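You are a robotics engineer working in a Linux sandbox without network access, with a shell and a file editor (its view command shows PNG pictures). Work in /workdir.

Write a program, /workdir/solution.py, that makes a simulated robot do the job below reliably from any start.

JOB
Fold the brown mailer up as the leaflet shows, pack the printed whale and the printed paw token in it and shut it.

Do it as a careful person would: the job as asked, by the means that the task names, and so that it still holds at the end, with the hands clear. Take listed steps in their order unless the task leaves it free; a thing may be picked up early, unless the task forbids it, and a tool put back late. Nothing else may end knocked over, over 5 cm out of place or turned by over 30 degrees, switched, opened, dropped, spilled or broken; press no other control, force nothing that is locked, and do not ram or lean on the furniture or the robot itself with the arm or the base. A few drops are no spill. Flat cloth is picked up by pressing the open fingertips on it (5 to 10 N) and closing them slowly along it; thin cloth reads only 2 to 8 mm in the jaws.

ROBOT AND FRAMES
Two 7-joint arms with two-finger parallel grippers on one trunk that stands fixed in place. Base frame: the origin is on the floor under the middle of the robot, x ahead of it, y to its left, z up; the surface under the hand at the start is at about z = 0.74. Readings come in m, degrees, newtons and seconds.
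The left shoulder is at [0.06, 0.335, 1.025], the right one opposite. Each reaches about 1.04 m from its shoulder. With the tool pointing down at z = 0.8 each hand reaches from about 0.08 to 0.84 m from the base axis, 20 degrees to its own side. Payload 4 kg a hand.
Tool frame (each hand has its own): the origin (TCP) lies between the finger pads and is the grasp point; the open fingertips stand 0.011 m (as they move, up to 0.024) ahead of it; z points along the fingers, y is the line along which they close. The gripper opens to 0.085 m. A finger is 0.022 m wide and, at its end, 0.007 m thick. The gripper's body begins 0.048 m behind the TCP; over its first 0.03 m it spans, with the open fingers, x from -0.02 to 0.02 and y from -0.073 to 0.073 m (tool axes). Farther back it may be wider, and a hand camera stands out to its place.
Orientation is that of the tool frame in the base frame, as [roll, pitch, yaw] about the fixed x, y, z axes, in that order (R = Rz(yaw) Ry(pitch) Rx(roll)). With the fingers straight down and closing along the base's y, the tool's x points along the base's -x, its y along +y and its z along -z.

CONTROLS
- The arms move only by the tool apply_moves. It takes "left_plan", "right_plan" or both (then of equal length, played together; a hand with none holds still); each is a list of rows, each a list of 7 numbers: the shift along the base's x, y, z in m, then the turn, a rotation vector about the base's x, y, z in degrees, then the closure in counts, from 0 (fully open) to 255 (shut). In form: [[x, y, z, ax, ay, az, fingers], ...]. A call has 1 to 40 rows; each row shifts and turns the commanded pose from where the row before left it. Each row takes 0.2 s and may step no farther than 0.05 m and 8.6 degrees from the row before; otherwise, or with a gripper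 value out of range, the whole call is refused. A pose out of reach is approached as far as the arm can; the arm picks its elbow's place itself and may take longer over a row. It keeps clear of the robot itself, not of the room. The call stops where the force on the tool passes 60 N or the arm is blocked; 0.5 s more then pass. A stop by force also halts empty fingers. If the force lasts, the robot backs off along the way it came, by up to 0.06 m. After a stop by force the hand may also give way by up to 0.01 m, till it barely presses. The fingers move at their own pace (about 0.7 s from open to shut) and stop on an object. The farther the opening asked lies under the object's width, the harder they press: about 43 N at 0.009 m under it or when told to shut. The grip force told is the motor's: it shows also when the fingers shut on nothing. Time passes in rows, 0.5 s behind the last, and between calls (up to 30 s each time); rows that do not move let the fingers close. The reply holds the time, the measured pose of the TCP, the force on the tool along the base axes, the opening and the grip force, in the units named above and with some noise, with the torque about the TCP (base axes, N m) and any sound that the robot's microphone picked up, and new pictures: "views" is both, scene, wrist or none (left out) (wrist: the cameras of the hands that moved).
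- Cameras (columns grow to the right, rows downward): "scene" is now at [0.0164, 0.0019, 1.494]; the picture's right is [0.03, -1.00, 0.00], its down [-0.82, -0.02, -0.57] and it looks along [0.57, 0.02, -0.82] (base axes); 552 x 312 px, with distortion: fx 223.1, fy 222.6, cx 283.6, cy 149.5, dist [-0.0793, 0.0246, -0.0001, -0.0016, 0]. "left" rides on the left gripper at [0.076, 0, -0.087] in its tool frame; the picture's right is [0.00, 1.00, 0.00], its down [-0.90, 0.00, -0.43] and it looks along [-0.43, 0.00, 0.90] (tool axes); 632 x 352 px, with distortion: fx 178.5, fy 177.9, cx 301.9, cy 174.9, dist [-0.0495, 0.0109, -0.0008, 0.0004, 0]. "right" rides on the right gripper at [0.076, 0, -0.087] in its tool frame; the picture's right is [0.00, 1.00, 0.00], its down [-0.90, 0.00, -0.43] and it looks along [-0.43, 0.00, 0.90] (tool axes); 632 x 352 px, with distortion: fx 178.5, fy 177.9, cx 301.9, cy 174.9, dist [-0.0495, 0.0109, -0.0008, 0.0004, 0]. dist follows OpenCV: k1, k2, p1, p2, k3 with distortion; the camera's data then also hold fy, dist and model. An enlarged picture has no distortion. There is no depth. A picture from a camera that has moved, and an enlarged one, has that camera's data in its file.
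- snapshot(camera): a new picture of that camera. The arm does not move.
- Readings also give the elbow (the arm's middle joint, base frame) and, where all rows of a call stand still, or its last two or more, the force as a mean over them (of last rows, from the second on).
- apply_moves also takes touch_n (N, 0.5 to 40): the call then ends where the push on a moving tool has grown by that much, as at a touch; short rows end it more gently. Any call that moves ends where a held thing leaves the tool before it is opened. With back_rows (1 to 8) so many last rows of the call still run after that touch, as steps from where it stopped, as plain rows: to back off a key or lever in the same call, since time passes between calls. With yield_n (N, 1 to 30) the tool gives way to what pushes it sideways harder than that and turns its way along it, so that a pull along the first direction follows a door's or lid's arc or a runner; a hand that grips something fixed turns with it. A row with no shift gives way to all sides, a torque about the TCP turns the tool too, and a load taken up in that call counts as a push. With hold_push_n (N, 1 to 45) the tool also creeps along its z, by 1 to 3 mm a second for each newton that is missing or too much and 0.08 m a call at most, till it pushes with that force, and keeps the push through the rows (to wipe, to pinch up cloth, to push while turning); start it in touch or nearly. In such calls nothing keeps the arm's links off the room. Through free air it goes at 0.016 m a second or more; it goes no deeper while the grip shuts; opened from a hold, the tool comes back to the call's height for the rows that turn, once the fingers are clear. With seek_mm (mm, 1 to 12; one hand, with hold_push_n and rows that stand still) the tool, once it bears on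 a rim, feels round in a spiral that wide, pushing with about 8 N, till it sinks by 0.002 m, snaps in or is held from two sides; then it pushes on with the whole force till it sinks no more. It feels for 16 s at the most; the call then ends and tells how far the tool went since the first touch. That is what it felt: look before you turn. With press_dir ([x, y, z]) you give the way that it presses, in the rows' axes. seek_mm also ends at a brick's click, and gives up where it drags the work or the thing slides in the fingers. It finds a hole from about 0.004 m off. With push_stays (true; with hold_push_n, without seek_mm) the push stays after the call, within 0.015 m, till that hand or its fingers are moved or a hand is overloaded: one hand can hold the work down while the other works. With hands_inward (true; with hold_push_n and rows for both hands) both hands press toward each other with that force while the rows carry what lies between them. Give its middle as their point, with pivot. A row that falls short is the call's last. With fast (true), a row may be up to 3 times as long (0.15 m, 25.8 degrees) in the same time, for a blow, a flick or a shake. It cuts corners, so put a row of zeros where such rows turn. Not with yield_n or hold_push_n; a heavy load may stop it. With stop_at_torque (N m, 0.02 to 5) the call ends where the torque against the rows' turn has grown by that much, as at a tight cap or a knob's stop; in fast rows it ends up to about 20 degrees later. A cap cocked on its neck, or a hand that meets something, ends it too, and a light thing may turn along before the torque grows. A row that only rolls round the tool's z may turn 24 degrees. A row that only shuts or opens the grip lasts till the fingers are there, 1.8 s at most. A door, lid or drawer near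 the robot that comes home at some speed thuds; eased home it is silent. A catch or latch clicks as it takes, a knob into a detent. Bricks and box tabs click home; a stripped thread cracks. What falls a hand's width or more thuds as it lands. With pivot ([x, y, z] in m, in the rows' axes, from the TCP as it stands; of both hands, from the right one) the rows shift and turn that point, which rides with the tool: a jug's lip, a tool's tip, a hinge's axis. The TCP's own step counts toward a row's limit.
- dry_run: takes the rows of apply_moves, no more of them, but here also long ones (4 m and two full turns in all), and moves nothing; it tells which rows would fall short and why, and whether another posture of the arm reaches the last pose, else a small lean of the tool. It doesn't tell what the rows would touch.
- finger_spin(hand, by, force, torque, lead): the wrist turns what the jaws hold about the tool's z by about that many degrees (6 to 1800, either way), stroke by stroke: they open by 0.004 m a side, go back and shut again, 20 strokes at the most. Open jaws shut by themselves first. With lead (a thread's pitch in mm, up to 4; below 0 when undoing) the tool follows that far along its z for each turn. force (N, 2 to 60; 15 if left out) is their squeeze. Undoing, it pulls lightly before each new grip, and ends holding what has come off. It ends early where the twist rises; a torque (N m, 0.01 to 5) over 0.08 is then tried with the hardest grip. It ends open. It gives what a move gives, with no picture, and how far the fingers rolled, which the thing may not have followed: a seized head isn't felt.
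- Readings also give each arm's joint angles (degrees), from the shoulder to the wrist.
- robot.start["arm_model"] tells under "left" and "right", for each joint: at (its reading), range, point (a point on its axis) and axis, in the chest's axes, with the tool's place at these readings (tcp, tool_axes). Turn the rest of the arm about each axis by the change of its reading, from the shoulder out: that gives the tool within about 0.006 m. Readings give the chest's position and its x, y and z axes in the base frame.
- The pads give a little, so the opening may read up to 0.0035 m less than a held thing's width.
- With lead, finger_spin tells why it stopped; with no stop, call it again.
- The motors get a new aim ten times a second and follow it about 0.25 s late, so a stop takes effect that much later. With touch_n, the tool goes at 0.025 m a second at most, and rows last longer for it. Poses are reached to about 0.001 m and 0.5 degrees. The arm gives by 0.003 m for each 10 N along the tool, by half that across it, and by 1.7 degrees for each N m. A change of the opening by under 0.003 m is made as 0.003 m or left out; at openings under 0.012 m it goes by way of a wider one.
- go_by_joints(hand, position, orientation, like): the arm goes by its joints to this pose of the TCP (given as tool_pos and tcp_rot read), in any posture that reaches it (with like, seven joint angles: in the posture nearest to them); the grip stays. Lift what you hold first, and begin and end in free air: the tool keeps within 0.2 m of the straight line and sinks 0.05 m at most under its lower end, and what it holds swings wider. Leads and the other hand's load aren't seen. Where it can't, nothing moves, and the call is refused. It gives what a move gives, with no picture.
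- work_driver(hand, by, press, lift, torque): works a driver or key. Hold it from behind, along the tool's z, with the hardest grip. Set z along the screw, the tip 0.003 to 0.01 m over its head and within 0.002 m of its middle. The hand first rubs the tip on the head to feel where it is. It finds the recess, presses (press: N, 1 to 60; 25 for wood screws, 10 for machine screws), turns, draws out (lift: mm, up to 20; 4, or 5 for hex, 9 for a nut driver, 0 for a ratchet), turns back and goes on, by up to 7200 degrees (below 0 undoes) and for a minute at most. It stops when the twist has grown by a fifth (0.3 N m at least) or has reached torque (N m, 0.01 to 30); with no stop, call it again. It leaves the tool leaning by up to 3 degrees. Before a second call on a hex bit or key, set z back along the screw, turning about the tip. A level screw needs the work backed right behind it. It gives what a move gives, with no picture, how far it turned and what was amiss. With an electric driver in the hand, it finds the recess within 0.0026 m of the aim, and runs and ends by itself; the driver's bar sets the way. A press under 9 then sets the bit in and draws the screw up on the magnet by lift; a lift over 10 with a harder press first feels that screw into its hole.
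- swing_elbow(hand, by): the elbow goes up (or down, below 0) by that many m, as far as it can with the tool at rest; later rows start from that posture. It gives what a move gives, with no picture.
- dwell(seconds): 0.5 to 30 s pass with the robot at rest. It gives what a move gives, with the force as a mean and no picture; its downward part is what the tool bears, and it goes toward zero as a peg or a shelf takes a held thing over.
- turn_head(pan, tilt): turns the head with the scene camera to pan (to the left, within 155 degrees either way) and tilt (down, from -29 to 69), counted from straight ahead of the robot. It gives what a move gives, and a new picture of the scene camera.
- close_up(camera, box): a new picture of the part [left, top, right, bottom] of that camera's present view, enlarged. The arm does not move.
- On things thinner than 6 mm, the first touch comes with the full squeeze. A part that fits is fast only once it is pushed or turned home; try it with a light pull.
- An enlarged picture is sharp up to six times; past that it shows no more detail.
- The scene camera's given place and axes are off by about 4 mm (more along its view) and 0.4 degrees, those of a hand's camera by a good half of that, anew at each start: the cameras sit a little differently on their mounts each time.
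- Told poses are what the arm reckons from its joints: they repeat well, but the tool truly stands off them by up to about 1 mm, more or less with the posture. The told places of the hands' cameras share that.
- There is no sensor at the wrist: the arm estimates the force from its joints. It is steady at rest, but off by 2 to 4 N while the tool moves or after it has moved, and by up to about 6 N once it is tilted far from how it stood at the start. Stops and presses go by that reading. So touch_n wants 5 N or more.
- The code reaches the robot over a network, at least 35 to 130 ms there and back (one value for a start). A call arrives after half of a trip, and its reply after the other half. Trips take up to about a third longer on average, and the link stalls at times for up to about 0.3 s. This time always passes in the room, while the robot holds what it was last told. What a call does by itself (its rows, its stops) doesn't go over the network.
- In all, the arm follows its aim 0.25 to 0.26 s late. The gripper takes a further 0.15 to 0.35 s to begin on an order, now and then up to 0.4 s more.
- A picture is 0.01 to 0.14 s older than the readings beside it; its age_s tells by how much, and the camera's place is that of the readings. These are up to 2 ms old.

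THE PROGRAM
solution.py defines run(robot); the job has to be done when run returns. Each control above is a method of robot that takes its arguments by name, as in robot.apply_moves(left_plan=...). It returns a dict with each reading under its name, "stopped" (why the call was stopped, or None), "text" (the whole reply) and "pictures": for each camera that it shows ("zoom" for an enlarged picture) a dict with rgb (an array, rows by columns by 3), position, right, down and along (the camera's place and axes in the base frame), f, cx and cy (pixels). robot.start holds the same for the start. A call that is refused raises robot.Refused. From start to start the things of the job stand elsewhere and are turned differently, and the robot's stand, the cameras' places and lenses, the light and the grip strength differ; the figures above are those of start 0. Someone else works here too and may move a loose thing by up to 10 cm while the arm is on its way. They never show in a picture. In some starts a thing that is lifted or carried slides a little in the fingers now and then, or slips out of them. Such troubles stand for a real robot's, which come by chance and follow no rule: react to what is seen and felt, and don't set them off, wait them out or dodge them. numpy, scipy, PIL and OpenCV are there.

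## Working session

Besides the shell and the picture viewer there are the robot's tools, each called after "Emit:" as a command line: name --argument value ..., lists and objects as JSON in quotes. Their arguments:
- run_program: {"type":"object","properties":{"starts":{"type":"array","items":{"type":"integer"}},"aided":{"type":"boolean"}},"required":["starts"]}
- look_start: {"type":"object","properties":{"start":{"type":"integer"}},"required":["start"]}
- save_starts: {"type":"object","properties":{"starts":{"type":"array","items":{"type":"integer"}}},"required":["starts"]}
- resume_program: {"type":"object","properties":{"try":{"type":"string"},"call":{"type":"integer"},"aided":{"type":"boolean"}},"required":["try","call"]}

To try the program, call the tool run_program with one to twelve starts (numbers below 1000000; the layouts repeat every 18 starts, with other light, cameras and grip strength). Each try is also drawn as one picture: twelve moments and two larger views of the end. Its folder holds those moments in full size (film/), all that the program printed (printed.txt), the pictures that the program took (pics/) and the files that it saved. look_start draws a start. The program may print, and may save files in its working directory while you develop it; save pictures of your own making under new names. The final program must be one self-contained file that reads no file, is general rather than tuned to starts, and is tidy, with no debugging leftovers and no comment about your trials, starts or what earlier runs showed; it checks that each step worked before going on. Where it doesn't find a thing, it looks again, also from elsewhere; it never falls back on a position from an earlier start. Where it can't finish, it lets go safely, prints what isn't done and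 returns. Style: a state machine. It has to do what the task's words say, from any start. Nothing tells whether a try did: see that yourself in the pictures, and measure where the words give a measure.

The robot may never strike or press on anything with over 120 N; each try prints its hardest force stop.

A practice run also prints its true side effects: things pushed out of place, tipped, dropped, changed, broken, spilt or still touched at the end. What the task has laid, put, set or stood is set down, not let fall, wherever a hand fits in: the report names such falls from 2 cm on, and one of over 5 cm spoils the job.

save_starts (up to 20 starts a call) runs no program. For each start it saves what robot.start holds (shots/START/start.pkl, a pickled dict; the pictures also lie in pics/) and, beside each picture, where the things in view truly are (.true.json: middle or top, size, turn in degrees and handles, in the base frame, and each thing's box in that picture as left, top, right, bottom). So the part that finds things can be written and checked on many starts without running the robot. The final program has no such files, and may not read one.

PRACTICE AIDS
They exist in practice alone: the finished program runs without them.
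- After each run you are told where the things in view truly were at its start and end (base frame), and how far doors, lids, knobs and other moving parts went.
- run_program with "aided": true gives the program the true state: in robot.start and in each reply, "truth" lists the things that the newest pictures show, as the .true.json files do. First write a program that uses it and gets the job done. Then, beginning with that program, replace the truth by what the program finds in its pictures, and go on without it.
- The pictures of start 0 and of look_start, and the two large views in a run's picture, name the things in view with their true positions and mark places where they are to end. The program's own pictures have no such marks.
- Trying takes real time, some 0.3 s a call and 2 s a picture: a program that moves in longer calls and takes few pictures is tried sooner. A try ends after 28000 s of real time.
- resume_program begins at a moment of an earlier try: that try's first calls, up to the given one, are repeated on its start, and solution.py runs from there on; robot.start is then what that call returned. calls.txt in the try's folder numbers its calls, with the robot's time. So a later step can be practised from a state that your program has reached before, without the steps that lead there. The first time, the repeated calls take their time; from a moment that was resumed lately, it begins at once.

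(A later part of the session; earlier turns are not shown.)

```bash
cd /workdir; cat src/a_geo.py src/b_arms.py
```

```text
"""Folds the flat brown mailer, packs the whale and the paw token in it and shuts it.

Lengths are in mm and angles in degrees. Work poses are given in the mailer's frame: the origin
lies on the table under the middle of the floor panel, u points to the lid, v to the left, z up.
"""
import re
from contextlib import suppress
from functools import lru_cache
from typing import NamedTuple

import cv2
import numpy as np
from scipy.optimize import least_squares
from scipy.spatial.transform import Rotation


class Trouble(Exception):
    """A step went wrong; the state machine backs off, looks and tries again."""


# ---------------------------------------------------------------------------------- geometry

UP = np.array([0.0, 0.0, 1.0])


def unit(v):
    return np.asarray(v, float) / np.linalg.norm(v)


def cs(angle):
    return np.cos(np.radians(angle)), np.sin(np.radians(angle))


def wrap(angle):
    return (angle + 180) % 360 - 180


def rotation(axis, angle):
    return Rotation.from_rotvec(unit(axis) * angle, degrees=True).as_matrix()


def turn_between(start, end):
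    """The rotation vector that takes one orientation to the other."""
    return Rotation.from_matrix(end @ start.T).as_rotvec(degrees=True)


def blend(start, end, share):
    return Rotation.from_rotvec(turn_between(start, end) * share, degrees=True).as_matrix() @ start


class Pose(NamedTuple):
    """Place and axes of a TCP, and the opening of its fingers."""
    p: np.ndarray
    R: np.ndarray
    gap: float = 0

    def shifted(self, u=0, v=0, z=0, back=0):
        return self._replace(p=self.p + (u, v, z) - back * self.R[:, 2])

    def opened(self, gap):
        return self._replace(gap=gap)

    def turned(self, axis, angle, pivot):
        turn = rotation(axis, angle)
        return Pose(turn @ (self.p - pivot) + pivot, turn @ self.R, self.gap)


class Frame(NamedTuple):
    """A level frame on the table, given in the robot's base frame."""
    x: float
    y: float
    z: float
    yaw: float = 0

    def to_base(self, points):
        return np.asarray(points, float) @ rotation(UP, self.yaw).T + self[:3]

    def to_local(self, points):
        return (np.asarray(points, float) - self[:3]) @ rotation(UP, self.yaw)

    def pose_to_base(self, pose):
        return Pose(self.to_base(pose.p), rotation(UP, self.yaw) @ pose.R, pose.gap)

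    def pose_to_local(self, pose):
        return Pose(self.to_local(pose.p), rotation(UP, -self.yaw) @ pose.R, pose.gap)

    def distance(self, other):
        return np.hypot(self.x - other.x, self.y - other.y)


# ------------------------------------------------------------------------------------ mailer

CARD = 3.0
WALL_TOP = 62.4
SIDES = {1: 'left', -1: 'right'}


class Panel(NamedTuple):
    """A convex piece of the flat blank, hinged to its parent. The floor may tip up on its back edge."""
    parent: str
    hinge: tuple
    outward: tuple
    outline: np.ndarray


def lay_out_blank():
    panels = {}

    def add(name, parent, hinge, outward, outline):
        panels[name] = Panel(parent, hinge, outward, np.array(outline, float))

    def mirrored(half):
        return half + [(u, -v) for u, v in half[::-1]]

    add('floor', '', (49, 0), (-1, 0), mirrored([(-49, 83), (49, 83)]))
    add('front', 'floor', (-49, 0), (-1, 0), mirrored([(-49, 80), (-107.8, 80)]))
    add('back', 'floor', (49, 0), (1, 0), mirrored([(49, 80), (108, 80)]))
    add('lid', 'back', (108, 0), (1, 0), mirrored([(108, 72), (202.5, 72)]))
    add('tuck', 'lid', (202.5, 0), (1, 0), mirrored([(202.5, 67), (236, 67), (249.3, 61.3), (255.2, 48)]))
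    ear = [(52, 80), (106, 80), (104.6, 99), (90.4, 124.6), (56, 124.6), (52, 120)]
    for s, side in SIDES.items():
        for name, parent, hinge, outline in (
                ('front ear', 'front', 80, [(-u, v) for u, v in ear]),
                ('back ear', 'back', 80, ear),
                ('outer', 'floor', 83, [(-50.3, 83), (50.3, 83), (50.3, 142.4), (-50.3, 142.4)]),
                ('top', f'{side} outer', 142.4, [(-46.4, 142.4), (46.4, 142.4), (46.4, 149), (-46.4, 149)]),
                ('inner', f'{side} top', 149, [(-46.4, 149), (46.4, 149), (43, 206.3), (-43, 206.3)]),
                ('wing', 'lid', 72, [(110, 72), (196.5, 72), (178.5, 121.7), (149.5, 121.7),
                                     (124.3, 100.5), (114.8, 87)])):
            add(f'{side} {name}', parent, (0, s * hinge), (0, s), [(u, s * v) for u, v in outline])
    return panels


PANELS = lay_out_blank()
FLAT = dict.fromkeys(PANELS, 0.0)
TRAY = {**FLAT, 'front': 90, 'back': 89,
        **{f'{side} {name}': 90 for side in SIDES.values()
           for name in ('front ear', 'back ear', 'outer', 'top', 'inner')}}


def placed(name, folds):
    """Turn and shift that take a point of the flat blank to its place on the folded panel."""
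    if not name:
        return np.eye(3), np.zeros(3)
    panel = PANELS[name]
    R, t = placed(panel.parent, folds)
    hinge = np.array([*panel.hinge, CARD / 2])
    fold = rotation((panel.outward[1], -panel.outward[0], 0), folds.get(name, 0))
    return R @ fold, t + R @ (hinge - fold @ hinge)


def outer_face(name, folds, u, v):
    R, t = placed(name, folds)
    return R @ (u, v, 0) + t


def outside(outline, points):
    """How far points lie outside a convex outline; below zero inside."""
    along = np.roll(outline, -1, 0) - outline
    normals = along[:, ::-1] * (1, -1) / np.linalg.norm(along, axis=1)[:, None]
    normals *= -np.sign(((outline.mean(0) - outline) * normals).sum())
    return (points[:, :2] @ normals.T - (outline * normals).sum(1)).max(1)


# ----------------------------------------------------------------------------------- fingers

FULL_GAP = 85.3


def tool_axes(z, x):
    z = unit(z)
    x = unit(np.asarray(x, float) - z * (z @ x))
    return np.column_stack([x, np.cross(z, x), z])


def from_front(slope=90, yaw=0):
    """Fingers pointing ahead and down by the slope, the camera on the robot's side."""
    return rotation(UP, yaw) @ tool_axes((cs(slope)[0], 0, -cs(slope)[1]), (-1, 0, 0))


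def from_side(s, slope, skew=0):
    """Fingers pointing in from side s and down by the slope, the camera on top."""
    return rotation(UP, s * (90 + skew)) @ from_front(180 - slope)


def edgewise(s, slope):
    """Fingers pointing in from side s and down by the slope, one finger above the other."""
    return tool_axes((0, -s * cs(slope)[0], -cs(slope)[1]), (-1, 0, 0))


def finger_length(gap):
    """How far the fingertips stand ahead of the TCP."""
    return np.sqrt(56.4 ** 2 - (gap / 2 - 5.5) ** 2) - 31.9


def tips_at(point, R, gap=0, aside=0):
    """The pose whose fingertips have their middle (or a point aside of it) at the point."""
    return Pose(np.asarray(point, float) - R @ (0, aside, finger_length(gap)), R, gap)


@lru_cache(maxsize=None)
def finger_skin(gap):
    """Points on the pads and on the ribs behind them, in tool axes."""
    def block(*spans):
        axes = [np.linspace(low, high, int(high - low) + 1) for low, high in spans]
        points = np.stack(np.meshgrid(*axes), -1).reshape(-1, 3)
        return points[((points == points.min(0)) | (points == points.max(0))).any(1)]

    rib = block((-7, 7), (7, 9.3), (-42, -5.2))
    rib[:, 1] -= 0.094 * (rib[:, 2] + 5.2)
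    finger = np.vstack([block((-11, 11), (0, 7), (-37.5, 0)), rib]) + (0, gap / 2, finger_length(gap))
    return np.vstack([finger, finger * (1, -1, 1)])


def resting(pose, height=CARD):
    """The pose raised or lowered till the fingers' lowest point is at this height."""
    lowest = (finger_skin(round(pose.gap)) @ pose.R[2]).min() + pose.p[2]
    return pose.shifted(z=height - lowest)


def pushing(name, folds, u, v, R, gap=0, finger=0):
    """The pose whose fingertips (or one finger, +1 or -1) touch a panel's outer face at u, v."""
    panel_axes, origin = placed(name, folds)
    pose = tips_at(outer_face(name, folds, u, v), R, gap, finger * (gap / 2 + 3.5))
    skin = finger_skin(round(gap))
    skin = (skin[skin[:, 1] * finger >= 0] @ R.T + pose.p - origin) @ panel_axes
    depth = skin[outside(PANELS[name].outline, skin) <= 0, 2].max()
    return pose._replace(p=pose.p - depth * panel_axes[:, 2])


# -------------------------------------------------------------------------------------- arms

class Link:
    """The calls to the robot, its last readings and the frame that poses are given in."""

    def __init__(self, robot):
        self.robot = robot
        self.reading = dict(robot.start)
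        self.frame = Frame(450, 0, 740)
        self.clicks = 0

    def call(self, control, **arguments):
        try:
            reply = getattr(self.robot, control)(**arguments)
        except self.robot.Refused as refusal:
            raise Trouble(f'{control} was refused: {refusal}') from None
        self.reading.update(reply)
        self.clicks += bool(re.search('heard:.*click', reply['text']))
        return reply

    def wait(self, seconds):
        self.call('dwell', seconds=seconds)


class Hand:
    """One arm: turns poses into rows and keeps track of the pose that it was last told."""

    PARK_JOINTS = [-70, 65, -75, 100, 5, 62, 95]

    def __init__(self, link, side):
        self.link, self.side, self.name = link, side, SIDES[side]
        self.aim = self.measured()
        self.carrying = self.parked = False

    def read(self, what):
        return self.link.reading[f'{self.name}_{what}']

    @property
    def width(self):
        return self.read('grip_width') * 1000

    @property
    def pose(self):
        return self.link.frame.pose_to_local(self.aim)

    def measured(self):
        R = Rotation.from_euler('xyz', self.read('tcp_rot'), degrees=True).as_matrix()
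        return Pose(np.array(self.read('tool_pos')) * 1000, R, self.width)

    def resync(self):
        self.aim = self.measured().opened(self.aim.gap)

    def track(self, targets, step, turn):
        """The poses, one a row, that lead in straight lines through the targets."""
        poses, start = [], self.aim
        for end in targets:
            rows = max(np.linalg.norm(end.p - start.p) / step,
                       np.linalg.norm(turn_between(start.R, end.R)) / turn)
            rows = max(1, int(np.ceil(rows - 1e-6)))
            poses += [Pose(start.p + (end.p - start.p) * k / rows, blend(start.R, end.R, k / rows),
                           end.gap) for k in range(1, rows + 1)]
            start = end
        return poses

    def move(self, *poses, step=40, turn=8, still=0, **options):
        """Goes through the poses and stays for some rows. Returns True if a touch ended it."""
        targets = [self.link.frame.pose_to_base(pose) for pose in poses]
        track = self.track(targets + targets[-1:] * still, step, turn)
        self.parked = False
        while track:
            rows = [[*((end.p - start.p) / 1000).tolist(), *turn_between(start.R, end.R).tolist(),
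                     float(np.clip(255 * (1 - end.gap / FULL_GAP), 0, 255))]
                    for start, end in zip([self.aim] + track, track[:40])]
            reply = self.link.call('apply_moves', **{f'{self.name}_plan': rows}, **options)
            stop = reply['stopped'] or ''
            row = re.search(r'in row (\d+)', stop)
            done = int(row[1]) if row else len(rows)
            self.aim = track[done - 1]
            short = re.search(r'short by ([\d.]+) m and ([\d.]+) degrees', reply['text'])
            if short and (float(short[1]) > 0.004 or float(short[2]) > 4):
                self.resync()
                raise Trouble(f'the {self.name} hand cannot reach its pose')
            if stop or 'hold_push_n' in options:
                self.resync()
            if self.carrying and (self.width < 10 or 'held thing left' in stop):
                self.link.wait(1)
                if self.width < 10:
                    self.carrying = False
                    raise Trouble(f'the thing slipped out of the {self.name} hand')
            if 'as much as was asked' in stop:
                return True
            if 'held thing left' in stop:
                # Loose card that springs off a finger reads as a lost grip: go on.
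                track = self.track(track[done - 1:], 48, 8.4)
            elif stop:
                raise Trouble(stop)
            else:
                track = track[done:]
        return False

    def grip(self, gap, still=3):
        self.move(self.pose.opened(gap), still=still)

    def lift(self, height, back=0):
        """Goes off the work into free air, where the measured pose is the told one again."""
        self.move(self.pose.shifted(z=height, back=back), step=12, still=1)
        self.resync()

    def feel_down(self, pose, depth=10):
        """Lowers the hand till it touches, at most by the depth below the pose."""
        self.move(pose.shifted(z=6), still=1)
        return self.move(pose.shifted(z=-depth), step=2, touch_n=6)

    def press(self, force, rows=6, **options):
        self.move(self.pose, still=rows, hold_push_n=force, press_dir=[0, 0, -1], **options)

    def hold_down(self, pose, force=35):
        """Pins the mailer to the table; the push stays till this hand moves again."""
        if not self.feel_down(pose):
            raise Trouble(f'the {self.name} hand finds nothing to hold down')
        self.press(force, push_stays=True)

    def by_joints(self, pose):
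        pose = self.link.frame.pose_to_base(pose)
        angles = Rotation.from_matrix(pose.R).as_euler('xyz', degrees=True)
        self.link.call('go_by_joints', hand=self.name, position=(pose.p / 1000).tolist(),
                       orientation=angles.tolist(), like=self.PARK_JOINTS)
        self.resync()

    def lookout(self):
        """The pose beside the mailer from which the hand's camera sees all of it."""
        return tips_at((0, self.side * 300, 200), from_side(self.side, 32), 60)

    def park(self, *via):
        self.move(*via, self.lookout(), still=2)
        self.resync()
        self.parked = True
```

```bash
cd /workdir; cat src/c1_view.py src/c2_fit.py
```

```text
# ---------------------------------------------------------------------------------- pictures

GREY = 120


class View:
    """A picture and its camera. The mount is the camera's error: a shift and a turn in its axes."""

    def __init__(self, camera, picture, mount):
        self.camera, self.picture = camera, picture
        self.rgb = cv2.GaussianBlur(picture['rgb'].astype(np.float32), (0, 0), 0.7)
        self.focal = np.array([picture['f'], picture.get('fy', picture['f'])])
        self.centre = np.array([picture['cx'], picture['cy']])
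        self.set_mount(mount)

    def set_mount(self, mount):
        axes = np.column_stack([self.picture[name] for name in ('right', 'down', 'along')])
        self.origin = np.array(self.picture['position']) * 1000 + axes @ mount[:3]
        self.axes = axes @ Rotation.from_rotvec(mount[3:], degrees=True).as_matrix()

    def project(self, points):
        ahead = (points - self.origin) @ self.axes
        x, y = np.moveaxis(np.clip(ahead[..., :2] / np.maximum(ahead[..., 2:], 1), -3, 3), -1, 0)
        if self.picture.get('dist') is not None:
            k1, k2, p1, p2, k3 = self.picture['dist']
            r2 = x * x + y * y
            gain = 1 + r2 * (k1 + r2 * (k2 + r2 * k3))
            x, y = (x * gain + 2 * p1 * x * y + p2 * (r2 + 2 * x * x),
                    y * gain + 2 * p2 * x * y + p1 * (r2 + 2 * y * y))
        return np.stack([x, y], -1) * self.focal + self.centre

    def colours(self, pixels):
        """The colours at a two-dimensional array of places; black outside the picture."""
        return cv2.remap(self.rgb, pixels.astype(np.float32), None, cv2.INTER_LINEAR)

    def within(self, pixels, margin):
        size = np.array(self.rgb.shape[1::-1])
        return ((pixels > margin) & (pixels < size - 1 - margin)).all(-1)

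    def blot(self, points):
        """Paints the table's grey over what lies between these points."""
        hull = cv2.convexHull(self.project(points).round().astype(np.int32))
        cv2.fillConvexPoly(self.rgb, hull, (GREY,) * 3)
        cv2.polylines(self.rgb, [hull], True, (GREY,) * 3, 3)

    def balance(self, points):
        """Scales the colours so that the table, on which most of these points lie, is grey."""
        pixels = self.project(points)
        colours = self.colours(pixels[None])[0][self.within(pixels, 2)]
        colours = colours[colours.sum(1) > 0.7 * np.median(colours.sum(1))]
        tint = warmth(colours)
        crowd = (np.abs(tint[:, None] - tint) < 0.015).sum(1) * (np.abs(tint) < 0.12)
        grey = np.median(colours[np.abs(tint - tint[crowd.argmax()]) < 0.015], 0)
        self.rgb *= GREY / grey


def warmth(rgb):
    """Red against blue, whatever the brightness: about 0.2 on card and 0 on the table."""
    return (rgb[..., 0] - rgb[..., 2]) / (rgb.sum(-1) + 20)


def table_grid(frame, u_span, v_span, step):
    u, v = np.meshgrid(np.arange(*u_span, step), np.arange(*v_span, step), indexing='ij')
    return frame.to_base(np.stack([u, v, 0 * u], -1))


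class Outline:
    """Points along the edges of all panels, and which of them a camera sees."""

    def __init__(self):
        self.names = list(PANELS)
        rows = []
        for index, (name, panel) in enumerate(PANELS.items()):
            kin = [other for key, other in PANELS.items() if key == panel.parent or other.parent == name]
            for start, end in zip(panel.outline, np.roll(panel.outline, -1, 0)):
                along = unit(end - start)
                out = along[::-1] * (1, -1)
                out *= np.sign(out @ (start - panel.outline.mean(0)))
                count = int(np.linalg.norm(end - start) / 6)
                for point in np.linspace(start, end, 2 * count + 1)[1::2]:
                    cut = all(outside(other.outline, point[None] + out)[0] > 0 for other in kin)
                    rows += [(index, cut, face, *point, CARD / 2 * (1 + face), *along, 0, *out, 0)
                             for face in (-1, 1)]
        rows = np.array(rows)
        self.panel, self.cut, self.face = rows[:, 0].astype(int), rows[:, 1] > 0, rows[:, 2:3]
        self.points, self.along, self.out = rows[:, 3:6], rows[:, 6:9], rows[:, 9:12]

    def axes(self, frame, folds):
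        """Each panel's axes and origin in the base frame."""
        R, t = (np.array(part) for part in zip(*(placed(name, folds) for name in self.names)))
        return rotation(UP, frame.yaw) @ R, frame.to_base(t)

    def located(self, frame, folds, chosen):
        R, t = self.axes(frame, folds)
        panel = self.panel[chosen]
        return np.einsum('nij,nj->ni', R[panel], self.points[chosen]) + t[panel]

    def hits(self, axes, origin, points):
        """How far beyond each point the ray from the origin first meets card."""
        rays = points - origin
        first = np.full(len(points), np.inf)
        for panel, R, t in zip(PANELS.values(), *axes):
            start, way = (origin - t) @ R, rays @ R
            share = (CARD / 2 - start[2]) / (way[:, 2] + 1e-9)
            inside = outside(panel.outline, start + share[:, None] * way) < 0
            first = np.where(inside, np.minimum(first, share), first)
        return (first - 1) * np.linalg.norm(rays, axis=1)

    def seen(self, view, frame, folds):
        """The contour points in view: indices, pixels, outward normals, and which have no card behind."""
        R, t = axes = self.axes(frame, folds)
        points, along, out = (np.einsum('nij,nj->ni', R[self.panel], part)
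                              for part in (self.points, self.along, self.out))
        points += t[self.panel]
        face, rays = R[self.panel, :, 2] * self.face, points - view.origin
        chosen = np.flatnonzero(((face * rays).sum(1) < 0) != ((out * rays).sum(1) < 0))
        points, along = points[chosen], along[chosen]
        across = np.cross(along, rays[chosen])
        across *= (np.sign((across * (face + out)[chosen]).sum(1)) / np.linalg.norm(across, axis=1))[:, None]
        pixels = view.project(points)
        tangents = view.project(points + along) - pixels
        normals = tangents[:, ::-1] * (1, -1) / (np.linalg.norm(tangents, axis=1)[:, None] + 1e-9)
        normals *= np.sign((normals * (view.project(points + across) - pixels)).sum(1))[:, None]
        gap = self.hits(axes, view.origin, points + 0.5 * across)
        free = np.isinf(gap) & np.isinf(self.hits(axes, view.origin, points + 4 * across))
        keep = (free | (self.cut[chosen] & (gap > 8) & np.isfinite(gap))) & view.within(pixels, 4)
        return chosen[keep], pixels[keep], normals[keep], free[keep]

    def shadow(self, view, frame, folds, grid):
        """Where on a grid on the table the mailer hides the table from the camera."""
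        met = self.hits(self.axes(frame, folds), view.origin, grid.reshape(-1, 3))
        return np.isfinite(met).reshape(grid.shape[:2])


OUTLINE = Outline()


def edge_strength(view, pixels, normals, free, reach):
    """How well the picture shows a card's edge, at half-pixel steps across each contour point."""
    steps = np.arange(-reach - 1, reach + 1.1, 0.5)
    colours = view.colours(pixels[:, None] + normals[:, None] * steps[:, None])
    inner, outer = colours[:, :-4], colours[:, 4:]
    level = colours.mean((1, 2))[:, None] + 15
    change = (inner - outer) / level[..., None]
    strength = np.where(free[:, None], change[..., 0] - change[..., 2], np.abs(change.mean(-1)))
    return steps[2:-2], strength * (warmth(inner) > 0.04) * (outer.mean(-1) > 0.3 * inner.mean(-1))


def match_edges(view, frame, folds, reach):
    """For the contour points that show: their indices, the edges found, normals and weights."""
    chosen, pixels, normals, free = OUTLINE.seen(view, frame, folds)
    if not len(chosen):
        return chosen, pixels, normals, np.zeros(0)
    steps, strength = edge_strength(view, pixels, normals, free, reach)
    best = (strength * (1 - 0.4 * (steps / reach) ** 2)).argmax(1).clip(1, len(steps) - 2)
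    before, peak, after = (strength[np.arange(len(best)), best + k] for k in (-1, 0, 1))
    fine = np.clip(0.5 * (before - after) / np.minimum(before - 2 * peak + after, -1e-6), -1, 1)
    found = pixels + normals * (steps[best] + 0.5 * fine)[:, None]
    good = (peak > 0.06) & (np.abs(steps[best]) < reach - 0.6)
    return chosen[good], found[good], normals[good], np.where(free, 1, 0.35)[good]


def edge_errors(views, matches, frame, folds):
    """Each matched point's distance from its edge, softened so that stray matches weigh little."""
    errors = np.concatenate([
        ((view.project(OUTLINE.located(frame, folds, chosen)) - found) * normals).sum(1) * weights
        for view, (chosen, found, normals, weights) in zip(views, matches)])
    return np.sign(errors) * np.sqrt(np.log1p((errors / 0.8) ** 2))


def search_mailer(view, frame, folds, span, yaws):
    """The frame within the span at which the mailer best covers the card-coloured patch."""
    step, half = 5, 340
    level = Frame(*frame[:3])
    grid = table_grid(level, (-half - span, half + span + 1), (-half - span, half + span + 1), step)
    colours = view.colours(view.project(grid))
    card = np.clip((warmth(colours) - 0.07) / 0.04, -1, 1) * (colours.mean(-1) > 35)
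    middle = grid[span // step:-(span // step), span // step:-(span // step)]
    best = (-np.inf, frame)
    for yaw in yaws:
        shape = OUTLINE.shadow(view, level._replace(yaw=yaw), folds, middle).astype(np.float32)
        rim = cv2.dilate(shape, np.ones((7, 7), np.uint8)) - shape
        pattern = shape / shape.sum() - rim / rim.sum()
        _, score, _, (j, i) = cv2.minMaxLoc(cv2.matchTemplate(card.astype(np.float32), pattern, cv2.TM_CCORR))
        best = max(best, (score / 2, Frame(frame.x + i * step - span, frame.y + j * step - span, frame.z, yaw)))
    return best


def calibrate(views, frame):
    """Fits the flat blank's place and each camera's mount to all the views at once."""
    cameras = sorted({view.camera for view in views})
    spread = np.concatenate([[1e3, 1e3, 1, 1e3]] + [
        np.array([3, 3, 5, 0.35, 0.35, 0.35]) * (1 if camera == 'scene' else 0.6) for camera in cameras])
    guess = values = np.concatenate([frame, np.zeros(6 * len(cameras))])

    def settle(values):
        mounts = dict(zip(cameras, values[4:].reshape(-1, 6)))
        for view in views:
            view.set_mount(mounts[view.camera])
        return Frame(*values[:4]), mounts

    for reach in (14, 8, 4, 3):
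        frame, _ = settle(values)
        matches = [match_edges(view, frame, FLAT, reach) for view in views]
        soften = min(1, 3 / reach)
        matches = [(*match[:3], match[3] * soften) for match in matches]
        values = least_squares(lambda x: np.concatenate([
            0.4 * edge_errors(views, matches, settle(x)[0], FLAT), (x - guess) / spread]),
            values, x_scale=np.minimum(spread, 1), max_nfev=12).x
    return settle(values)


def refine(views, frame, folds, hinges, reaches):
    """Moves the mailer and turns these hinges till its contours lie on the edges in the views."""
    guess = values = np.array([frame.x, frame.y, frame.yaw, *(folds[name] for name in hinges)])
    spread = np.array([30, 30, 10] + [4] * len(hinges))

    def state(x):
        return Frame(x[0], x[1], frame.z, x[2]), {**folds, **dict(zip(hinges, x[3:]))}

    for reach in reaches:
        matches = [match_edges(view, *state(values), reach) for view in views]
        matches = [(*match[:3], match[3] * min(1, 3 / reach)) for match in matches]
        values = least_squares(lambda x: np.concatenate([
            0.6 * edge_errors(views, matches, *state(x)), (x - guess) / spread]), values, max_nfev=6).x
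    return state(values)


def agreement(views, frame, folds, reach=2.5):
    """For each contour point in view, from -1 to 1, whether the pictures show an edge there."""
    marks = [np.zeros(0)]
    for view in views:
        chosen, pixels, normals, free = OUTLINE.seen(view, frame, folds)
        if len(chosen):
            steps, strength = edge_strength(view, pixels, normals, free, reach)
            shown = np.clip(strength / np.where(free, 0.15, 0.1)[:, None], 0, 1)
            marks.append((2 * (shown * (1 - 0.4 * (steps / reach) ** 2)).max(1) - 1) * np.where(free, 1, 0.5))
    return np.concatenate(marks)


def scan_hinge(views, frame, folds, name):
    """The angle of one hinge that the views bear out best; the present one where they show nothing."""
    free = name.endswith(('ear', 'wing', 'tuck', 'front', 'back'))
    angles = np.arange(-9, 125 if free else 94, 1.5 if name in ('back', 'lid') else 3)
    marks = [agreement(views, frame, {**folds, name: angle}) for angle in angles]
    # Close to the rim the lid's edges double those of the walls, so there their number must not count.
    scores = np.array([500 * mark.mean() if name == 'lid' else mark.sum() for mark in marks])
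    return float(angles[np.argmax(scores - 0.03 * np.abs(angles - folds[name]))])


def latched(folds):
    """The folds that the standing side walls hold fast."""
    sides = tuple(side for side in SIDES.values() if folds[f'{side} outer'] > 82)
    return {name: angle for name, angle in TRAY.items()
            if angle and sides and name.startswith((*sides, 'front'))}


def fit_mailer(views, frame, guesses, hinges):
    """The agreement, frame and folds that are found from a rough frame and the best of the guesses."""
    frame, _ = refine(views, frame, guesses[0], [], (12, 6))
    guesses = [dict(guess) for guess in guesses]
    for folds in guesses:
        for name in hinges:
            folds[name] = scan_hinge(views, frame, folds, name)
    folds = max(guesses, key=lambda guess: agreement(views, frame, guess).sum())
    fast = {'floor': folds['floor'], **latched(folds)}
    frame, folds = refine(views, frame, {**folds, **fast}, [name for name in folds if name not in fast], (8, 5, 3))
    return agreement(views, frame, folds).mean(), frame, folds


def find_table_edge(view, frame):
    """The x at which the table ends in front of the flat blank, or None."""
    grid = table_grid(Frame(*frame[:3]), (-260, -50), (-200, 200), 1)
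    pixels = view.project(grid)
    colours = view.colours(pixels)
    hidden = cv2.dilate(OUTLINE.shadow(view, frame, FLAT, grid).astype(np.uint8), np.ones((13, 13))) > 0
    change = np.linalg.norm(colours[4:] - colours[:-4], axis=-1) / (colours[4:].mean(-1) + 15)
    on_table = (np.abs(warmth(colours[4:])) < 0.08) & view.within(pixels[:-4], 2) & ~hidden[4:]
    profile = (np.minimum(change, 0.6) * on_table).mean(1)
    if profile.max() < 0.1:
        return None
    rise = np.flatnonzero(profile > 0.6 * profile.max())[-1]
    row = max(0, rise - 5) + change[max(0, rise - 5):rise + 3].mean(1).argmax()
    return float(grid[row + 2, 0, 0])


# ------------------------------------------------------------------------------------ things

THING_HEIGHT = 16


class Thing(NamedTuple):
    """A thing to be packed: its width in the jaws and where the TCP sets it down in the tray."""
    name: str
    width: float
    slot: tuple


class Seen(NamedTuple):
    """Where a thing is to be gripped, the way that its tail points, and the table that it covers."""
    place: np.ndarray
    yaw: float
    cover: np.ndarray


WHALE = Thing('whale', 34, (-12, 28))
TOKEN = Thing('token', 46, (-5, -26))


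def find_whale(view, grid):
    """The blue patch of the right size. Its footprint is blue at its foot and at its top."""
    step = grid[1, 0, 0] - grid[0, 0, 0]
    foot, top = (warmth(view.colours(view.project(grid + height * UP))) < -0.1 for height in (1, THING_HEIGHT - 1))
    blue = cv2.morphologyEx((foot & top).astype(np.uint8), cv2.MORPH_CLOSE, np.ones((3, 3)))
    _, labels, boxes, _ = cv2.connectedComponentsWithStats(blue)
    areas = boxes[:, cv2.CC_STAT_AREA] * step ** 2
    fitting = (areas > 500) & (areas < 2800) & (boxes[:, 2:4].max(1) * step < 105)
    if not fitting.any():
        return None
    cover = grid[labels == np.argmin(np.where(fitting, np.abs(areas - 1600), np.inf))]
    middle = cover.mean(0)
    axis = np.linalg.svd(cover - middle, full_matrices=False)[2][0]
    axis *= np.sign((((cover - middle) @ axis) ** 3).sum())
    belly = cover[np.abs((cover - middle) @ axis + 8) < 11].mean(0)
    return Seen(belly, np.degrees(np.arctan2(axis[1], axis[0])) - 7, cover)


def round_patches(mask, step):
    """The filled hull of each patch of the token's size and shape that lies wholly in the mask."""
    mask = cv2.morphologyEx(mask.astype(np.uint8), cv2.MORPH_OPEN, np.ones((3, 3)))
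    for contour in cv2.findContours(mask, cv2.RETR_LIST, cv2.CHAIN_APPROX_NONE)[0]:
        hull = cv2.convexHull(contour)
        narrow, wide = step * np.sort(cv2.minAreaRect(hull)[1])
        area = cv2.contourArea(hull)
        whole = contour.min() > 0 and (contour.max((0, 1)) < np.array(mask.shape[::-1]) - 1).all()
        if (whole and 34 < narrow < 60 and wide < 74 and cv2.contourArea(contour) > 0.4 * area
                and 4 * np.pi * area > 0.86 * cv2.arcLength(hull, True) ** 2):
            yield cv2.fillConvexPoly(np.zeros_like(mask), hull, 1) > 0


def find_token(view, grid):
    """The round patch that is redder than card. On the table warmth outlines it, next to card redness."""
    rgb = view.colours(view.project(grid + THING_HEIGHT / 2 * UP))
    warm, red = warmth(rgb), (rgb[..., 0] - 2 * rgb[..., 1] + rgb[..., 2]) / (rgb.sum(-1) + 20)
    for least_warmth, least_red in ((0.09, -1), (0.14, 0), (0.14, 0.1), (0.14, 0.16), (0.14, 0.22)):
        for patch in round_patches((warm > least_warmth) & (red > least_red * warm), grid[1, 0, 0] - grid[0, 0, 0]):
            if warm[patch].mean() > 0.11 and red[patch].mean() > 0.13 * warm[patch].mean():
                return Seen(grid[patch].mean(0), 0, grid[patch])
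    return None


FINDERS = {WHALE: find_whale, TOKEN: find_token}


def find_on_table(thing, view, grid):
    """The first find that has bare table round it, and so is no part of the room beyond."""
    ring = 60 * np.array([(*cs(angle), 0) for angle in range(0, 360, 10)])
    for _ in range(4):
        seen = FINDERS[thing](view, grid)
        if not seen:
            break
        colours = view.colours(view.project(seen.place + ring)[None])
        if ((np.abs(warmth(colours)) < 0.09) & (colours.mean(-1) > 0.4 * GREY)).mean() > 0.5:
            return seen
        view.blot(seen.cover + THING_HEIGHT / 2 * UP)
    return None
```

```bash
cd /workdir; cat src/c3_eyes.py src/e_job.py src/z_hook.py
```

```text
# -------------------------------------------------------------------------------------- eyes

class Eyes:
    """What is known of the mailer, the table and the things, and the looks that find it out."""

    def __init__(self, link, hands):
        self.link, self.hands = link, hands
        self.mounts = {camera: np.zeros(6) for camera in ('scene', *SIDES.values())}
        self.wide = {camera: (picture, self.tool_pose(camera))
                     for camera, picture in link.reading['pictures'].items()}
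        self.folds = dict(FLAT)
        self.things = {}
        self.stowed = set()
        self.mirages = []
        self.clutter = np.zeros((0, 3))
        self.edge = None
        self.surveys = 0

    def tool_pose(self, camera):
        for hand in self.hands.values():
            if hand.name == camera:
                return hand.measured()
        return Pose(np.zeros(3), np.eye(3))

    def view(self, camera, picture, centre):
        view = View(camera, picture, self.mounts[camera])
        view.balance(table_grid(Frame(*centre[:2], self.link.frame.z), (-60, 260), (-400, 400), 16).reshape(-1, 3))
        return view

    def turn_head(self, pan, tilt):
        picture = self.link.call('turn_head', pan=pan, tilt=tilt)['pictures']['scene']
        self.wide['scene'] = picture, self.tool_pose('scene')

    def snapshot(self, camera, centre):
        picture = self.link.call('snapshot', camera=camera)['pictures'][camera]
        return self.view(camera, picture, centre)

    def close_up(self, camera, centre, half_width):
        """An enlarged picture of what lies round the centre."""
        picture, then = self.wide[camera]
        now = self.tool_pose(camera)
        lens = View(camera, picture, self.mounts[camera])
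        point = then.R @ now.R.T @ (centre - now.p) + then.p
        size = np.array(lens.rgb.shape[1::-1])
        half = size * min(0.5, half_width * picture['f'] / np.linalg.norm(point - lens.origin) / size[0])
        middle = np.clip(lens.project(point), half, size - half)
        box = np.concatenate([middle - half, middle + half]).astype(int).tolist()
        return self.view(camera, self.link.call('close_up', camera=camera, box=box)['pictures']['zoom'], centre)

    def three_views(self, flat):
        """The mailer from the head and from both parked hands."""
        centre = self.link.frame.to_base((60, 0, 10) if flat else (10, 0, 75))
        return [self.close_up(camera, centre, half_width * (1.35 if flat else 1))
                for camera, half_width in (('scene', 250), ('left', 310), ('right', 310))]

    def overview(self):
        return self.close_up('scene', np.array([540, 0, self.link.frame.z]), 600)

    def survey(self):
        """Finds the flat blank, the table's edge and the things, and calibrates the cameras."""
        pan, tilt = ((0, 56), (12, 50), (-12, 62))[self.surveys % 3]
        self.surveys += 1
        self.turn_head(pan, tilt)
        self.link.frame = Frame(430, 0, self.link.frame.z)
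        for hand in self.hands.values():
            hand.by_joints(hand.lookout().shifted(0, 70 * hand.side, 30))
        overview = self.overview()
        score, blank = search_mailer(overview, Frame(520, 0, self.link.frame.z), FLAT, 280, range(-180, 180, 4))
        if score < 0.4:
            raise Trouble('the blank is not in sight')

        # Each hand looks from two opposite sides, which tells its camera's error from the blank's place.
        self.link.frame, views = Frame(*blank[:3]), []
        above = self.link.frame.to_local(blank.to_base((55, 0, 170)))
        for hand in self.hands.values():
            for yaws in ((0,), (90, 180)):
                hand.move(*[tips_at(above, from_front(90, hand.side * yaw), 85) for yaw in yaws], still=2)
                views.append(self.snapshot(hand.name, blank))
            hand.park()
        views += self.three_views(flat=True)
        frame, mounts = calibrate(views, blank)
        edges = [find_table_edge(view, frame) for view in views[-2:]]
        if min(agreement([view], frame, FLAT).mean() for view in views) < -0.2:
            raise Trouble('the views of the blank do not agree')
        if None in edges or abs(edges[0] - edges[1]) > 6:
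            raise Trouble("the table's edge is not in sight")
        self.link.frame, self.mounts, self.edge = frame, mounts, np.mean(edges)
        overview.set_mount(mounts['scene'])
        self.find_things(overview)
        if len(self.things) < len(FINDERS):
            self.search_table()

    def look(self, hinges=(), outcomes=({},)):
        """Follows the mailer and the things. The outcomes are the folds that the last step may have left."""
        guesses = [{**self.folds, **outcome} for outcome in outcomes]
        views = self.three_views(flat=guesses[0]['back'] < 50)
        overview = self.overview()
        fit, frame, folds = fit_mailer(views, self.link.frame, guesses, hinges)
        if fit < 0.45:
            found = frame
            for _ in range(2):
                found = search_mailer(overview, found, folds, 130, found.yaw + np.arange(-20, 21, 4))[1]
            fit, frame, folds = max((fit, frame, folds), fit_mailer(views, found, guesses, hinges),
                                    key=lambda result: result[0])
        self.fit = fit
        self.link.frame, self.folds = frame, folds
        self.find_things(overview)

    def table_only(self, view):
        """Paints the mailer out of the view."""
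        for index in range(len(PANELS)):
            view.blot(OUTLINE.located(self.link.frame, self.folds, OUTLINE.panel == index))
        return view

    def find_things(self, view):
        """Looks for the things on the whole table, and maps what else stands there."""
        grid = table_grid(Frame(self.edge, 0, self.link.frame.z), (4, 470), (-580, 580), 2)
        self.table_only(view)
        for cover in self.mirages:
            view.blot(cover + THING_HEIGHT / 2 * UP)
        for thing in FINDERS:
            seen = find_on_table(thing, view, grid)
            if seen:
                self.things[thing] = seen
        grid = grid[2::2, ::2]
        colours = view.colours(view.project(grid))
        hidden = OUTLINE.shadow(view, self.link.frame, self.folds, grid).astype(np.uint8)
        warm = (warmth(colours) > 0.1) & (colours.mean(-1) > 30) & ~cv2.dilate(hidden, np.ones((7, 7))).astype(bool)
        self.clutter = grid[cv2.morphologyEx(warm.astype(np.uint8), cv2.MORPH_OPEN, np.ones((3, 3))) > 0]
        if TOKEN in self.things:
            self.clutter = self.clutter[np.linalg.norm(self.clutter - self.things[TOKEN].place, axis=1) > 42]

    def still_there(self, hand):
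        """Whether this hand's camera shows the mailer where it was last seen, rather than beside."""
        frame = self.link.frame
        view = self.snapshot(hand.name, frame)
        here, *beside = (agreement([view], Frame(*frame.to_base(shift), frame.yaw), self.folds, 3).mean()
                         for shift in ((0, 0, 0), (18, 0, 0), (-18, 0, 0), (0, 18, 0), (0, -18, 0)))
        self.margin = here, here - max(beside)
        return here > max(beside) + 0.08

    def search_table(self):
        """Looks for the things again with the hands out of the way and the head turned."""
        self.mirages.clear()
        for hand in self.hands.values():
            hand.move(hand.lookout().shifted(-40, 120 * hand.side, 60), still=2)
        for pan in (-14, 14, 0):
            self.turn_head(pan, 56)
            self.find_things(self.overview())
        for hand in self.hands.values():
            hand.park()

    def find_from_hand(self, thing, hand):
        """Looks closely round the place where the thing is thought to lie."""
        before = self.things.pop(thing)
        view = self.table_only(self.snapshot(hand.name, before.place))
        seen = FINDERS[thing](view, table_grid(Frame(*before.place), (-150, 150), (-150, 150), 1))
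        if not seen:
            self.mirages.append(before.cover)
            raise Trouble(f'the {thing.name} is not under the hand')
        self.things[thing] = seen
        return seen

    def find_in_tray(self, thing, hand):
        view = self.snapshot(hand.name, self.link.frame)
        grid = table_grid(Frame(*self.link.frame[:3]), (-60, 60), (-85, 85), 1)
        return FINDERS[thing](view, grid + CARD * UP) is not None

    def note_stowed(self, thing):
        self.stowed.add(thing)
        self.things.pop(thing, None)

    def packed(self, thing):
        """Whether the thing was put in the tray and has not shown on the table since."""
        return thing in self.stowed and thing not in self.things


# ----------------------------------------------------------------------------- state machine

OVER_EDGE = 53
EDGE_ROOM = [(-52, 52, -212, 212), (-110, 258, -125, 125), (195, 275, 0, 210)]
BENCH_ROOM = [(-55, 55, -212, 212), (-60, 25, -295, 295), (20, 115, -205, 205)]


class Step(NamedTuple):
    """A state of the job."""
    aim: str
    act: object
    done: object
    hinges: tuple = ()          # the hinges that it works
    outcomes: tuple = ({},)     # the angles that it is likely to leave
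    tries: int = 3
    after: object = None        # the slide that must be repeated if the mailer has left its stand


class Job:
    def __init__(self, robot):
        self.link = Link(robot)
        self.hands = {s: Hand(self.link, s) for s in SIDES}
        self.eyes = Eyes(self.link, self.hands)
        self.folder = Folder(self.link, self.hands, self.eyes)
        self.packer = Packer(self.link, self.hands, self.eyes)
        self.stand = None

    def steps(self):
        fold, eyes = self.folder, self.eyes

        def slide(aim, stand, distance):
            return Step(aim, lambda: fold.slide(stand()), lambda: self.settled(stand(), distance), tries=8)

        def crease(aim, act, hinges, least, usual, after=None):
            return Step(aim, act, lambda: all(eyes.folds[name] >= least for name in hinges), hinges,
                        (dict.fromkeys(hinges, usual),), after=after)

        def ears(s):
            return crease(f'fold the {SIDES[s]} ears in', lambda: fold.fold_ears(s),
                          [f'{SIDES[s]} {wall} ear' for wall in ('front', 'back')], 78, 95, to_bench)

        def side(s):
            parts = [f'{SIDES[s]} {part}' for part in ('outer', 'top', 'inner')]
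            outcomes = [dict(zip(parts, angles)) for angles in ((90, 92, 87), (33, 40, 45), (5, 5, 5))]
            return Step(f'roll the {SIDES[s]} wall over', lambda: fold.roll_side(s),
                        lambda: s in fold.clicked and eyes.folds[parts[0]] > 82, parts[:1], outcomes, 4, to_bench)

        def wing(s):
            return crease(f'fold the {SIDES[s]} wing in', lambda: fold.fold_wing(s), [f'{SIDES[s]} wing'], 88, 94)

        def pack(thing):
            return Step(f'pack the {thing.name}', lambda: self.packer.pack(thing),
                        lambda: eyes.packed(thing), tries=6)

        to_edge = slide('slide the blank to the edge', self.edge_stand, 4)
        to_bench = slide('slide the mailer back', self.bench_stand, 12)
        return [
            Step('find the blank', eyes.survey, lambda: eyes.edge is not None),
            to_edge,
            crease('lift the lid', fold.lift_lid, ['back'], 12, 30, to_edge),
            Step('raise the front wall', fold.raise_front, lambda: eyes.folds['front'] >= 78, ['front'],
                 [{'front': 85, 'floor': 0}, {'front': 85, 'floor': 28}], after=to_edge),
            Step('raise the back wall', fold.raise_back, lambda: eyes.folds['back'] >= 78, ['back'],
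                 [{'back': 87, 'floor': 0, 'left back ear': -10, 'right back ear': -10}]),
            to_bench,
            ears(1), ears(-1),
            crease('square the back wall', fold.square_back, ['back'], 83, 88, to_bench),
            side(1), side(-1),
            pack(WHALE), pack(TOKEN),
            crease('crease the tuck flap', fold.fold_tuck, ['tuck'], 45, 60),
            wing(1), wing(-1),
            Step('shut the lid', fold.shut, lambda: eyes.folds['lid'] > 86, ['lid'],
                 [{'lid': 90, 'tuck': 88}, {'lid': 40, 'tuck': 65}])]

    def choose_stand(self, x, room, sideways):
        """The place at this x that leaves the most room round the mailer and the hands' lanes."""
        others = np.vstack([self.eyes.clutter, *(seen.cover for seen in self.eyes.things.values())])
        _, now, z, _ = self.link.frame

        def merit(y):
            return clearance(Frame(x, y, z).to_local(others), room) - 0.05 * abs(y) + 6 * (y == now)

        return Frame(x, max([*range(-sideways, sideways + 1, 10), np.clip(now, -sideways, sideways)], key=merit), z)

    def edge_stand(self):
        return self.choose_stand(self.eyes.edge + OVER_EDGE, EDGE_ROOM, 50)

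    def bench_stand(self):
        return self.choose_stand(max(465, self.eyes.edge + 85), BENCH_ROOM, 110)

    def settled(self, goal, distance):
        """Whether the mailer stands at the goal; if so, that is its stand from now on."""
        frame = self.link.frame
        there = abs(frame.x - goal.x) < distance and abs(frame.y - goal.y) < 16 and abs(frame.yaw) < 3
        self.stand = frame if there else None
        return there

    def displaced(self):
        return self.link.frame.distance(self.stand) > 12 or abs(self.link.frame.yaw) > 9

    def back_off(self):
        """Sets down what is carried, lets go and takes both hands out of the work."""
        for hand in self.hands.values():
            hand.resync()
            with suppress(Trouble):
                if hand.carrying:
                    hand.move(hand.pose.shifted(z=22 - hand.pose.p[2]), step=5, touch_n=7)
            hand.carrying = False
            with suppress(Trouble):
                if hand.read('grip_force') > 5 and hand.width > 0.5:
                    hand.grip(hand.width + 12)
        for hand in self.hands.values():
            if not hand.parked:
                with suppress(Trouble):
                    hand.lift(10, back=60)
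                with suppress(Trouble):
                    hand.lift(max(0, 270 - hand.pose.p[2]))
                    hand.move(hand.pose._replace(p=hand.lookout().p + 60 * UP))
                with suppress(Trouble):
                    hand.by_joints(hand.lookout())
                    hand.park()

    def attempt(self, step):
        try:
            step.act()
        except Trouble as trouble:
            print(f'{step.aim}: {trouble}')
            self.back_off()
        if step.act != self.eyes.survey:
            with suppress(Trouble):
                self.eyes.look(step.hinges, step.outcomes)

    def run(self):
        steps = self.steps()
        state, tries = 0, [0] * len(steps)
        while state < len(steps):
            step = steps[state]
            if step.done():
                state += 1
            elif tries[state] == step.tries:
                print('Not done:', '; '.join(left.aim for left in steps[state:]))
                return
            elif step.after and self.displaced():
                state = steps.index(step.after)
            else:
                tries[state] += 1
                self.attempt(step)
        print('The mailer is folded, packed and shut.')


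def run(robot):
    Job(robot).run()


# ===================== development hook
import pickle, os, sys, time, traceback
np.set_printoptions(precision=1, suppress=True, linewidth=220)
NAMES = {'front wall': 'front', 'back wall': 'back', 'lid': 'lid', 'tuck flap': 'tuck'}
for _s in ('left', 'right'):
    for _a, _b in (('front ear', 'front ear'), ('back ear', 'back ear'), ('outer wall', 'outer'), ('wall top', 'top'), ('inner wall', 'inner'), ('lid wing', 'wing')):
        NAMES[f'{_s} {_a}'] = f'{_s} {_b}'
def _short(n): return ''.join(w[0] for w in n.split()).upper() if ' ' in n else n[:2].upper()
class _Dev:
    def __init__(s): s.T = {}; s.n = 0; s.log = []; s.pics = []; s.step = ''; s.fresh = set()
    def note(s, r):
        s.fresh = set()
        for t in r.get('truth') or []:
            n = t['name'].replace('brown mailer ', ''); s.T[n] = t; s.fresh.add(n)
    def folds(s): return {NAMES[n]: t['now'] for n, t in s.T.items() if n in NAMES}
    def text(s, fresh=True):
        o = ' '.join(f"{_short(NAMES[n])}={s.T[n]['now']:.0f}" for n in NAMES if n in s.T and abs(s.T[n]['now']) >= 1.5 and (n in s.fresh or not fresh))
        m = s.T.get('brown mailer')
        return o + (f" M({m['centre'][0]*1000:.0f},{m['centre'][1]*1000:.0f},{m['centre'][2]*1000:.0f},{m['yaw']+90:.0f},t{m['tilt']})" if m else '')
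    def keep(s, tag, cam, pic, link):
        s.pics.append(dict(tag=tag, step=s.step, cam=cam, n=s.n, pic=pic, T=dict(s.T), fresh=set(s.fresh), folds=s.folds(), frame=tuple(link.frame),
                           tools={h: (link.reading[h + '_tool_pos'], link.reading[h + '_tcp_rot'], link.reading[h + '_grip_width']) for h in ('left', 'right')}))
    def state(s, eyes):
        f = eyes.link.frame; o = f"#{s.n} t{eyes.link.reading['t']:.0f} {s.step[:22]}:"
        if s.T:
            q = s.folds(); m = s.T['brown mailer']; tf = Frame(m['centre'][0] * 1000, m['centre'][1] * 1000, 740, m['yaw'] + 90)
            o += ' ' + s.text(False) + f" | err {(np.array(f) - tf)[[0, 1, 3]]} " + ' '.join(f"{_short(n)}{eyes.folds[n] - a:+.0f}" for n, a in q.items() if abs(eyes.folds[n] - a) > 4)
            if OPT.get('truth'):
                if f.distance(tf) > 2.5 or abs(f.yaw - tf.yaw) > 1.5: eyes.link.frame = tf
                eyes.folds.update(q)
            for th, n in ((WHALE, 'printed whale'), (TOKEN, 'printed paw token')):
                if n not in s.T: continue
                t = s.T[n]; p = np.array([t['centre'][0] * 1000, t['centre'][1] * 1000, 740])
                if th is WHALE: p[:2] -= 15 * np.array(cs(t['yaw']))
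                e = np.linalg.norm(eyes.things[th].place - p) if th in eyes.things else 0 if th in eyes.stowed else 999
                if e > 8: o += f' {th.name}!{e:.0f}'
                if 'pack' in s.step: o += f" {n[8]}{tf.to_local(np.array(t['centre']) * 1000).round()}y{t['yaw']:.0f}t{t['tilt']}"
                if OPT.get('truth') and e > 8 and th in eyes.things: eyes.things[th] = eyes.things[th]._replace(place=p)
        else:
            o += ' ' + ' '.join(f"{_short(n)}={a:.0f}" for n, a in eyes.folds.items() if abs(a) > 4) + f" M{np.array(f)[[0, 1, 3]].round()}"
        o = re.sub(r' +', ' ', o + f" fit{getattr(eyes, 'fit', 0):.2f}"); s.log.append(o); s.out(o)
    def out(s, text):
        if OPT.get('print', 1): print(text)
    def save(s):
        open('log.txt', 'w').write('\n'.join(s.log) + '\n')
        for r in s.pics:
            r['pic'] = {**r['pic'], 'rgb': cv2.imencode('.jpg', r['pic']['rgb'], [cv2.IMWRITE_JPEG_QUALITY, 98, cv2.IMWRITE_JPEG_SAMPLING_FACTOR, cv2.IMWRITE_JPEG_SAMPLING_FACTOR_444])[1]}
        pickle.dump(s.pics, open('pics.pkl', 'wb'))
DEV = _Dev()
_call = Link.call
def _logged(self, control, **a):
    r = _call(self, control, **a); DEV.n += 1; DEV.note(r)
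    fr = sys._getframe(1); names = []
    while fr and len(names) < 3:
        if fr.f_code.co_name not in ('move', 'call', '<lambda>', 'run', '_logged', '_run', 'act'): names.append(f'{fr.f_code.co_name}:{fr.f_lineno}')
        fr = fr.f_back
    line = f"#{DEV.n} t{r.get('t', 0):.0f} {'<'.join(names[:2])}"
    for h in ('left', 'right'):
        if h + '_plan' in a or a.get('hand') == h:
            p = self.frame.to_local(np.array(r[h + '_tool_pos']) * 1000)
            line += f" {h[0].upper()}{p.round()} F{np.round(r[h + '_force'])} w{r[h + '_grip_width']*1000:.1f} J{np.round(r[h + '_joint angles']).astype(int)}"
    known = ('t:', 'left_', 'right_', 'chest', 'head', 'truth', 'stops so far')
    if control not in ('close_up', 'snapshot'):
        extra = [l[:170] for l in r['text'].split('\n') if l and not l.startswith(known) and 'joints allow' not in l]
        if extra: line += ' || ' + ' / '.join(extra).replace('the force on the tool changed by as much as was asked; the commanded pose now lies on the row', 'touch')
        if any('reach' in l or 'limit' in l for l in extra): print(re.sub(r' +', ' ', line)[:330])
    DEV.log.append(re.sub(r' +', ' ', line + ' > ' + DEV.text()))
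    return r
Link.call = _logged
_view = Eyes.view
def _kept(self, camera, picture, centre):
    DEV.keep(sys._getframe(2).f_code.co_name, camera, picture, self.link); DEV.pics[-1].update(mount=self.mounts[camera], belief=dict(self.folds), centre=np.array(centre), edge=self.edge)
    return _view(self, camera, picture, centre)
Eyes.view = _kept
_look = Eyes.look
def _looked(self, *a):
    n = len(DEV.pics); _look(self, *a); DEV.pics[n]['creases'] = a; DEV.state(self)
Eyes.look = _looked
_still = Eyes.still_there
def _stilled(self, hand):
    r = _still(self, hand); DEV.log.append(f'still {DEV.step} {hand.name} {self.margin[0]:.2f} {self.margin[1]:.2f}'); return r
Eyes.still_there = _stilled
_survey = Eyes.survey
def _surveyed(self):
    _survey(self); DEV.state(self); DEV.out(f'edge {self.edge:.1f} z {self.link.frame.z:.1f}')
Eyes.survey = _surveyed
_steps = Job.steps
def _named(self):
    def wrap_(st):
        def act():
            DEV.step = st.aim; DEV.log.append('== ' + st.aim); st.act()
        if st.aim.startswith('find'): DEV.step = st.aim; return st
        return st._replace(act=act, tries=min(st.tries, OPT.get('tries', 9)) if st.aim[:4] not in ('slid', 'pack') else st.tries)
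    raw = _steps(self); out = [wrap_(st) for st in raw]
    out = [st._replace(after=out[raw.index(st.after)] if st.after and not OPT.get('first') else None) for st in out]
    return out[OPT.get('first', 0):OPT.get('last')]
Job.steps = _named
def run(robot):
    DEV.note(robot.start); t0 = time.time()
    try:
        job = Job(robot)
        if 'setup' in OPT: OPT['setup'](job)
        job.run()
    except Exception: print(traceback.format_exc()[-900:])
    finally: DEV.save(); print(f'real {time.time() - t0:.0f}s')
OPT = {}
def resumed(first, last=None, mounts=None, edge=381, folds=None):
    """continue the state machine in a resumed try"""
    def setup(job):
        e, link = job.eyes, job.link
        for cam in ('scene', 'left', 'right'):
            e.wide[cam] = link.call('snapshot', camera=cam)['pictures'][cam], e.tool_pose(cam)
        m = DEV.T['brown mailer']; link.frame = Frame(m['centre'][0] * 1000, m['centre'][1] * 1000, 740, m['yaw'] + 90)
        e.folds.update(folds or {}); e.folds.update(DEV.folds()); e.edge = edge
        if mounts: e.mounts = {k: np.array(v) for k, v in mounts.items()}
        e.look()
        for h in job.hands.values(): h.parked = True
    _init = Link.__init__
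    def init(self, robot):
        _init(self, robot); self.reading.setdefault('pictures', {})
        if 'left_tool_pos' not in self.reading: self.reading.update(robot.dwell(seconds=0.5))
        self.reading['pictures'] = {}
    Link.__init__ = init
    OPT.update(first=first, last=last, setup=setup)

def experiment(fn, **kw):
    """resume, then run fn(job, show) alone"""
    resumed(99, **kw); first = OPT['setup']
    def setup(job):
        first(job)
        def show(tag, hand, *names):
            q = DEV.folds(); m = DEV.T['brown mailer']
            print(re.sub(r' +', ' ', f"{tag} {job.link.frame.to_local(hand.measured().p)} F{np.round(hand.read('force'))} w{hand.width:.1f} g{hand.read('grip_force'):.0f} " + ' '.join(f'{q[n]:.1f}' for n in names) + f" S{sum(q[n] for n in names):.1f} z{m['centre'][2]*1000:.0f} c{job.link.clicks}"))
        fn(job, show)
    OPT['setup'] = setup
```

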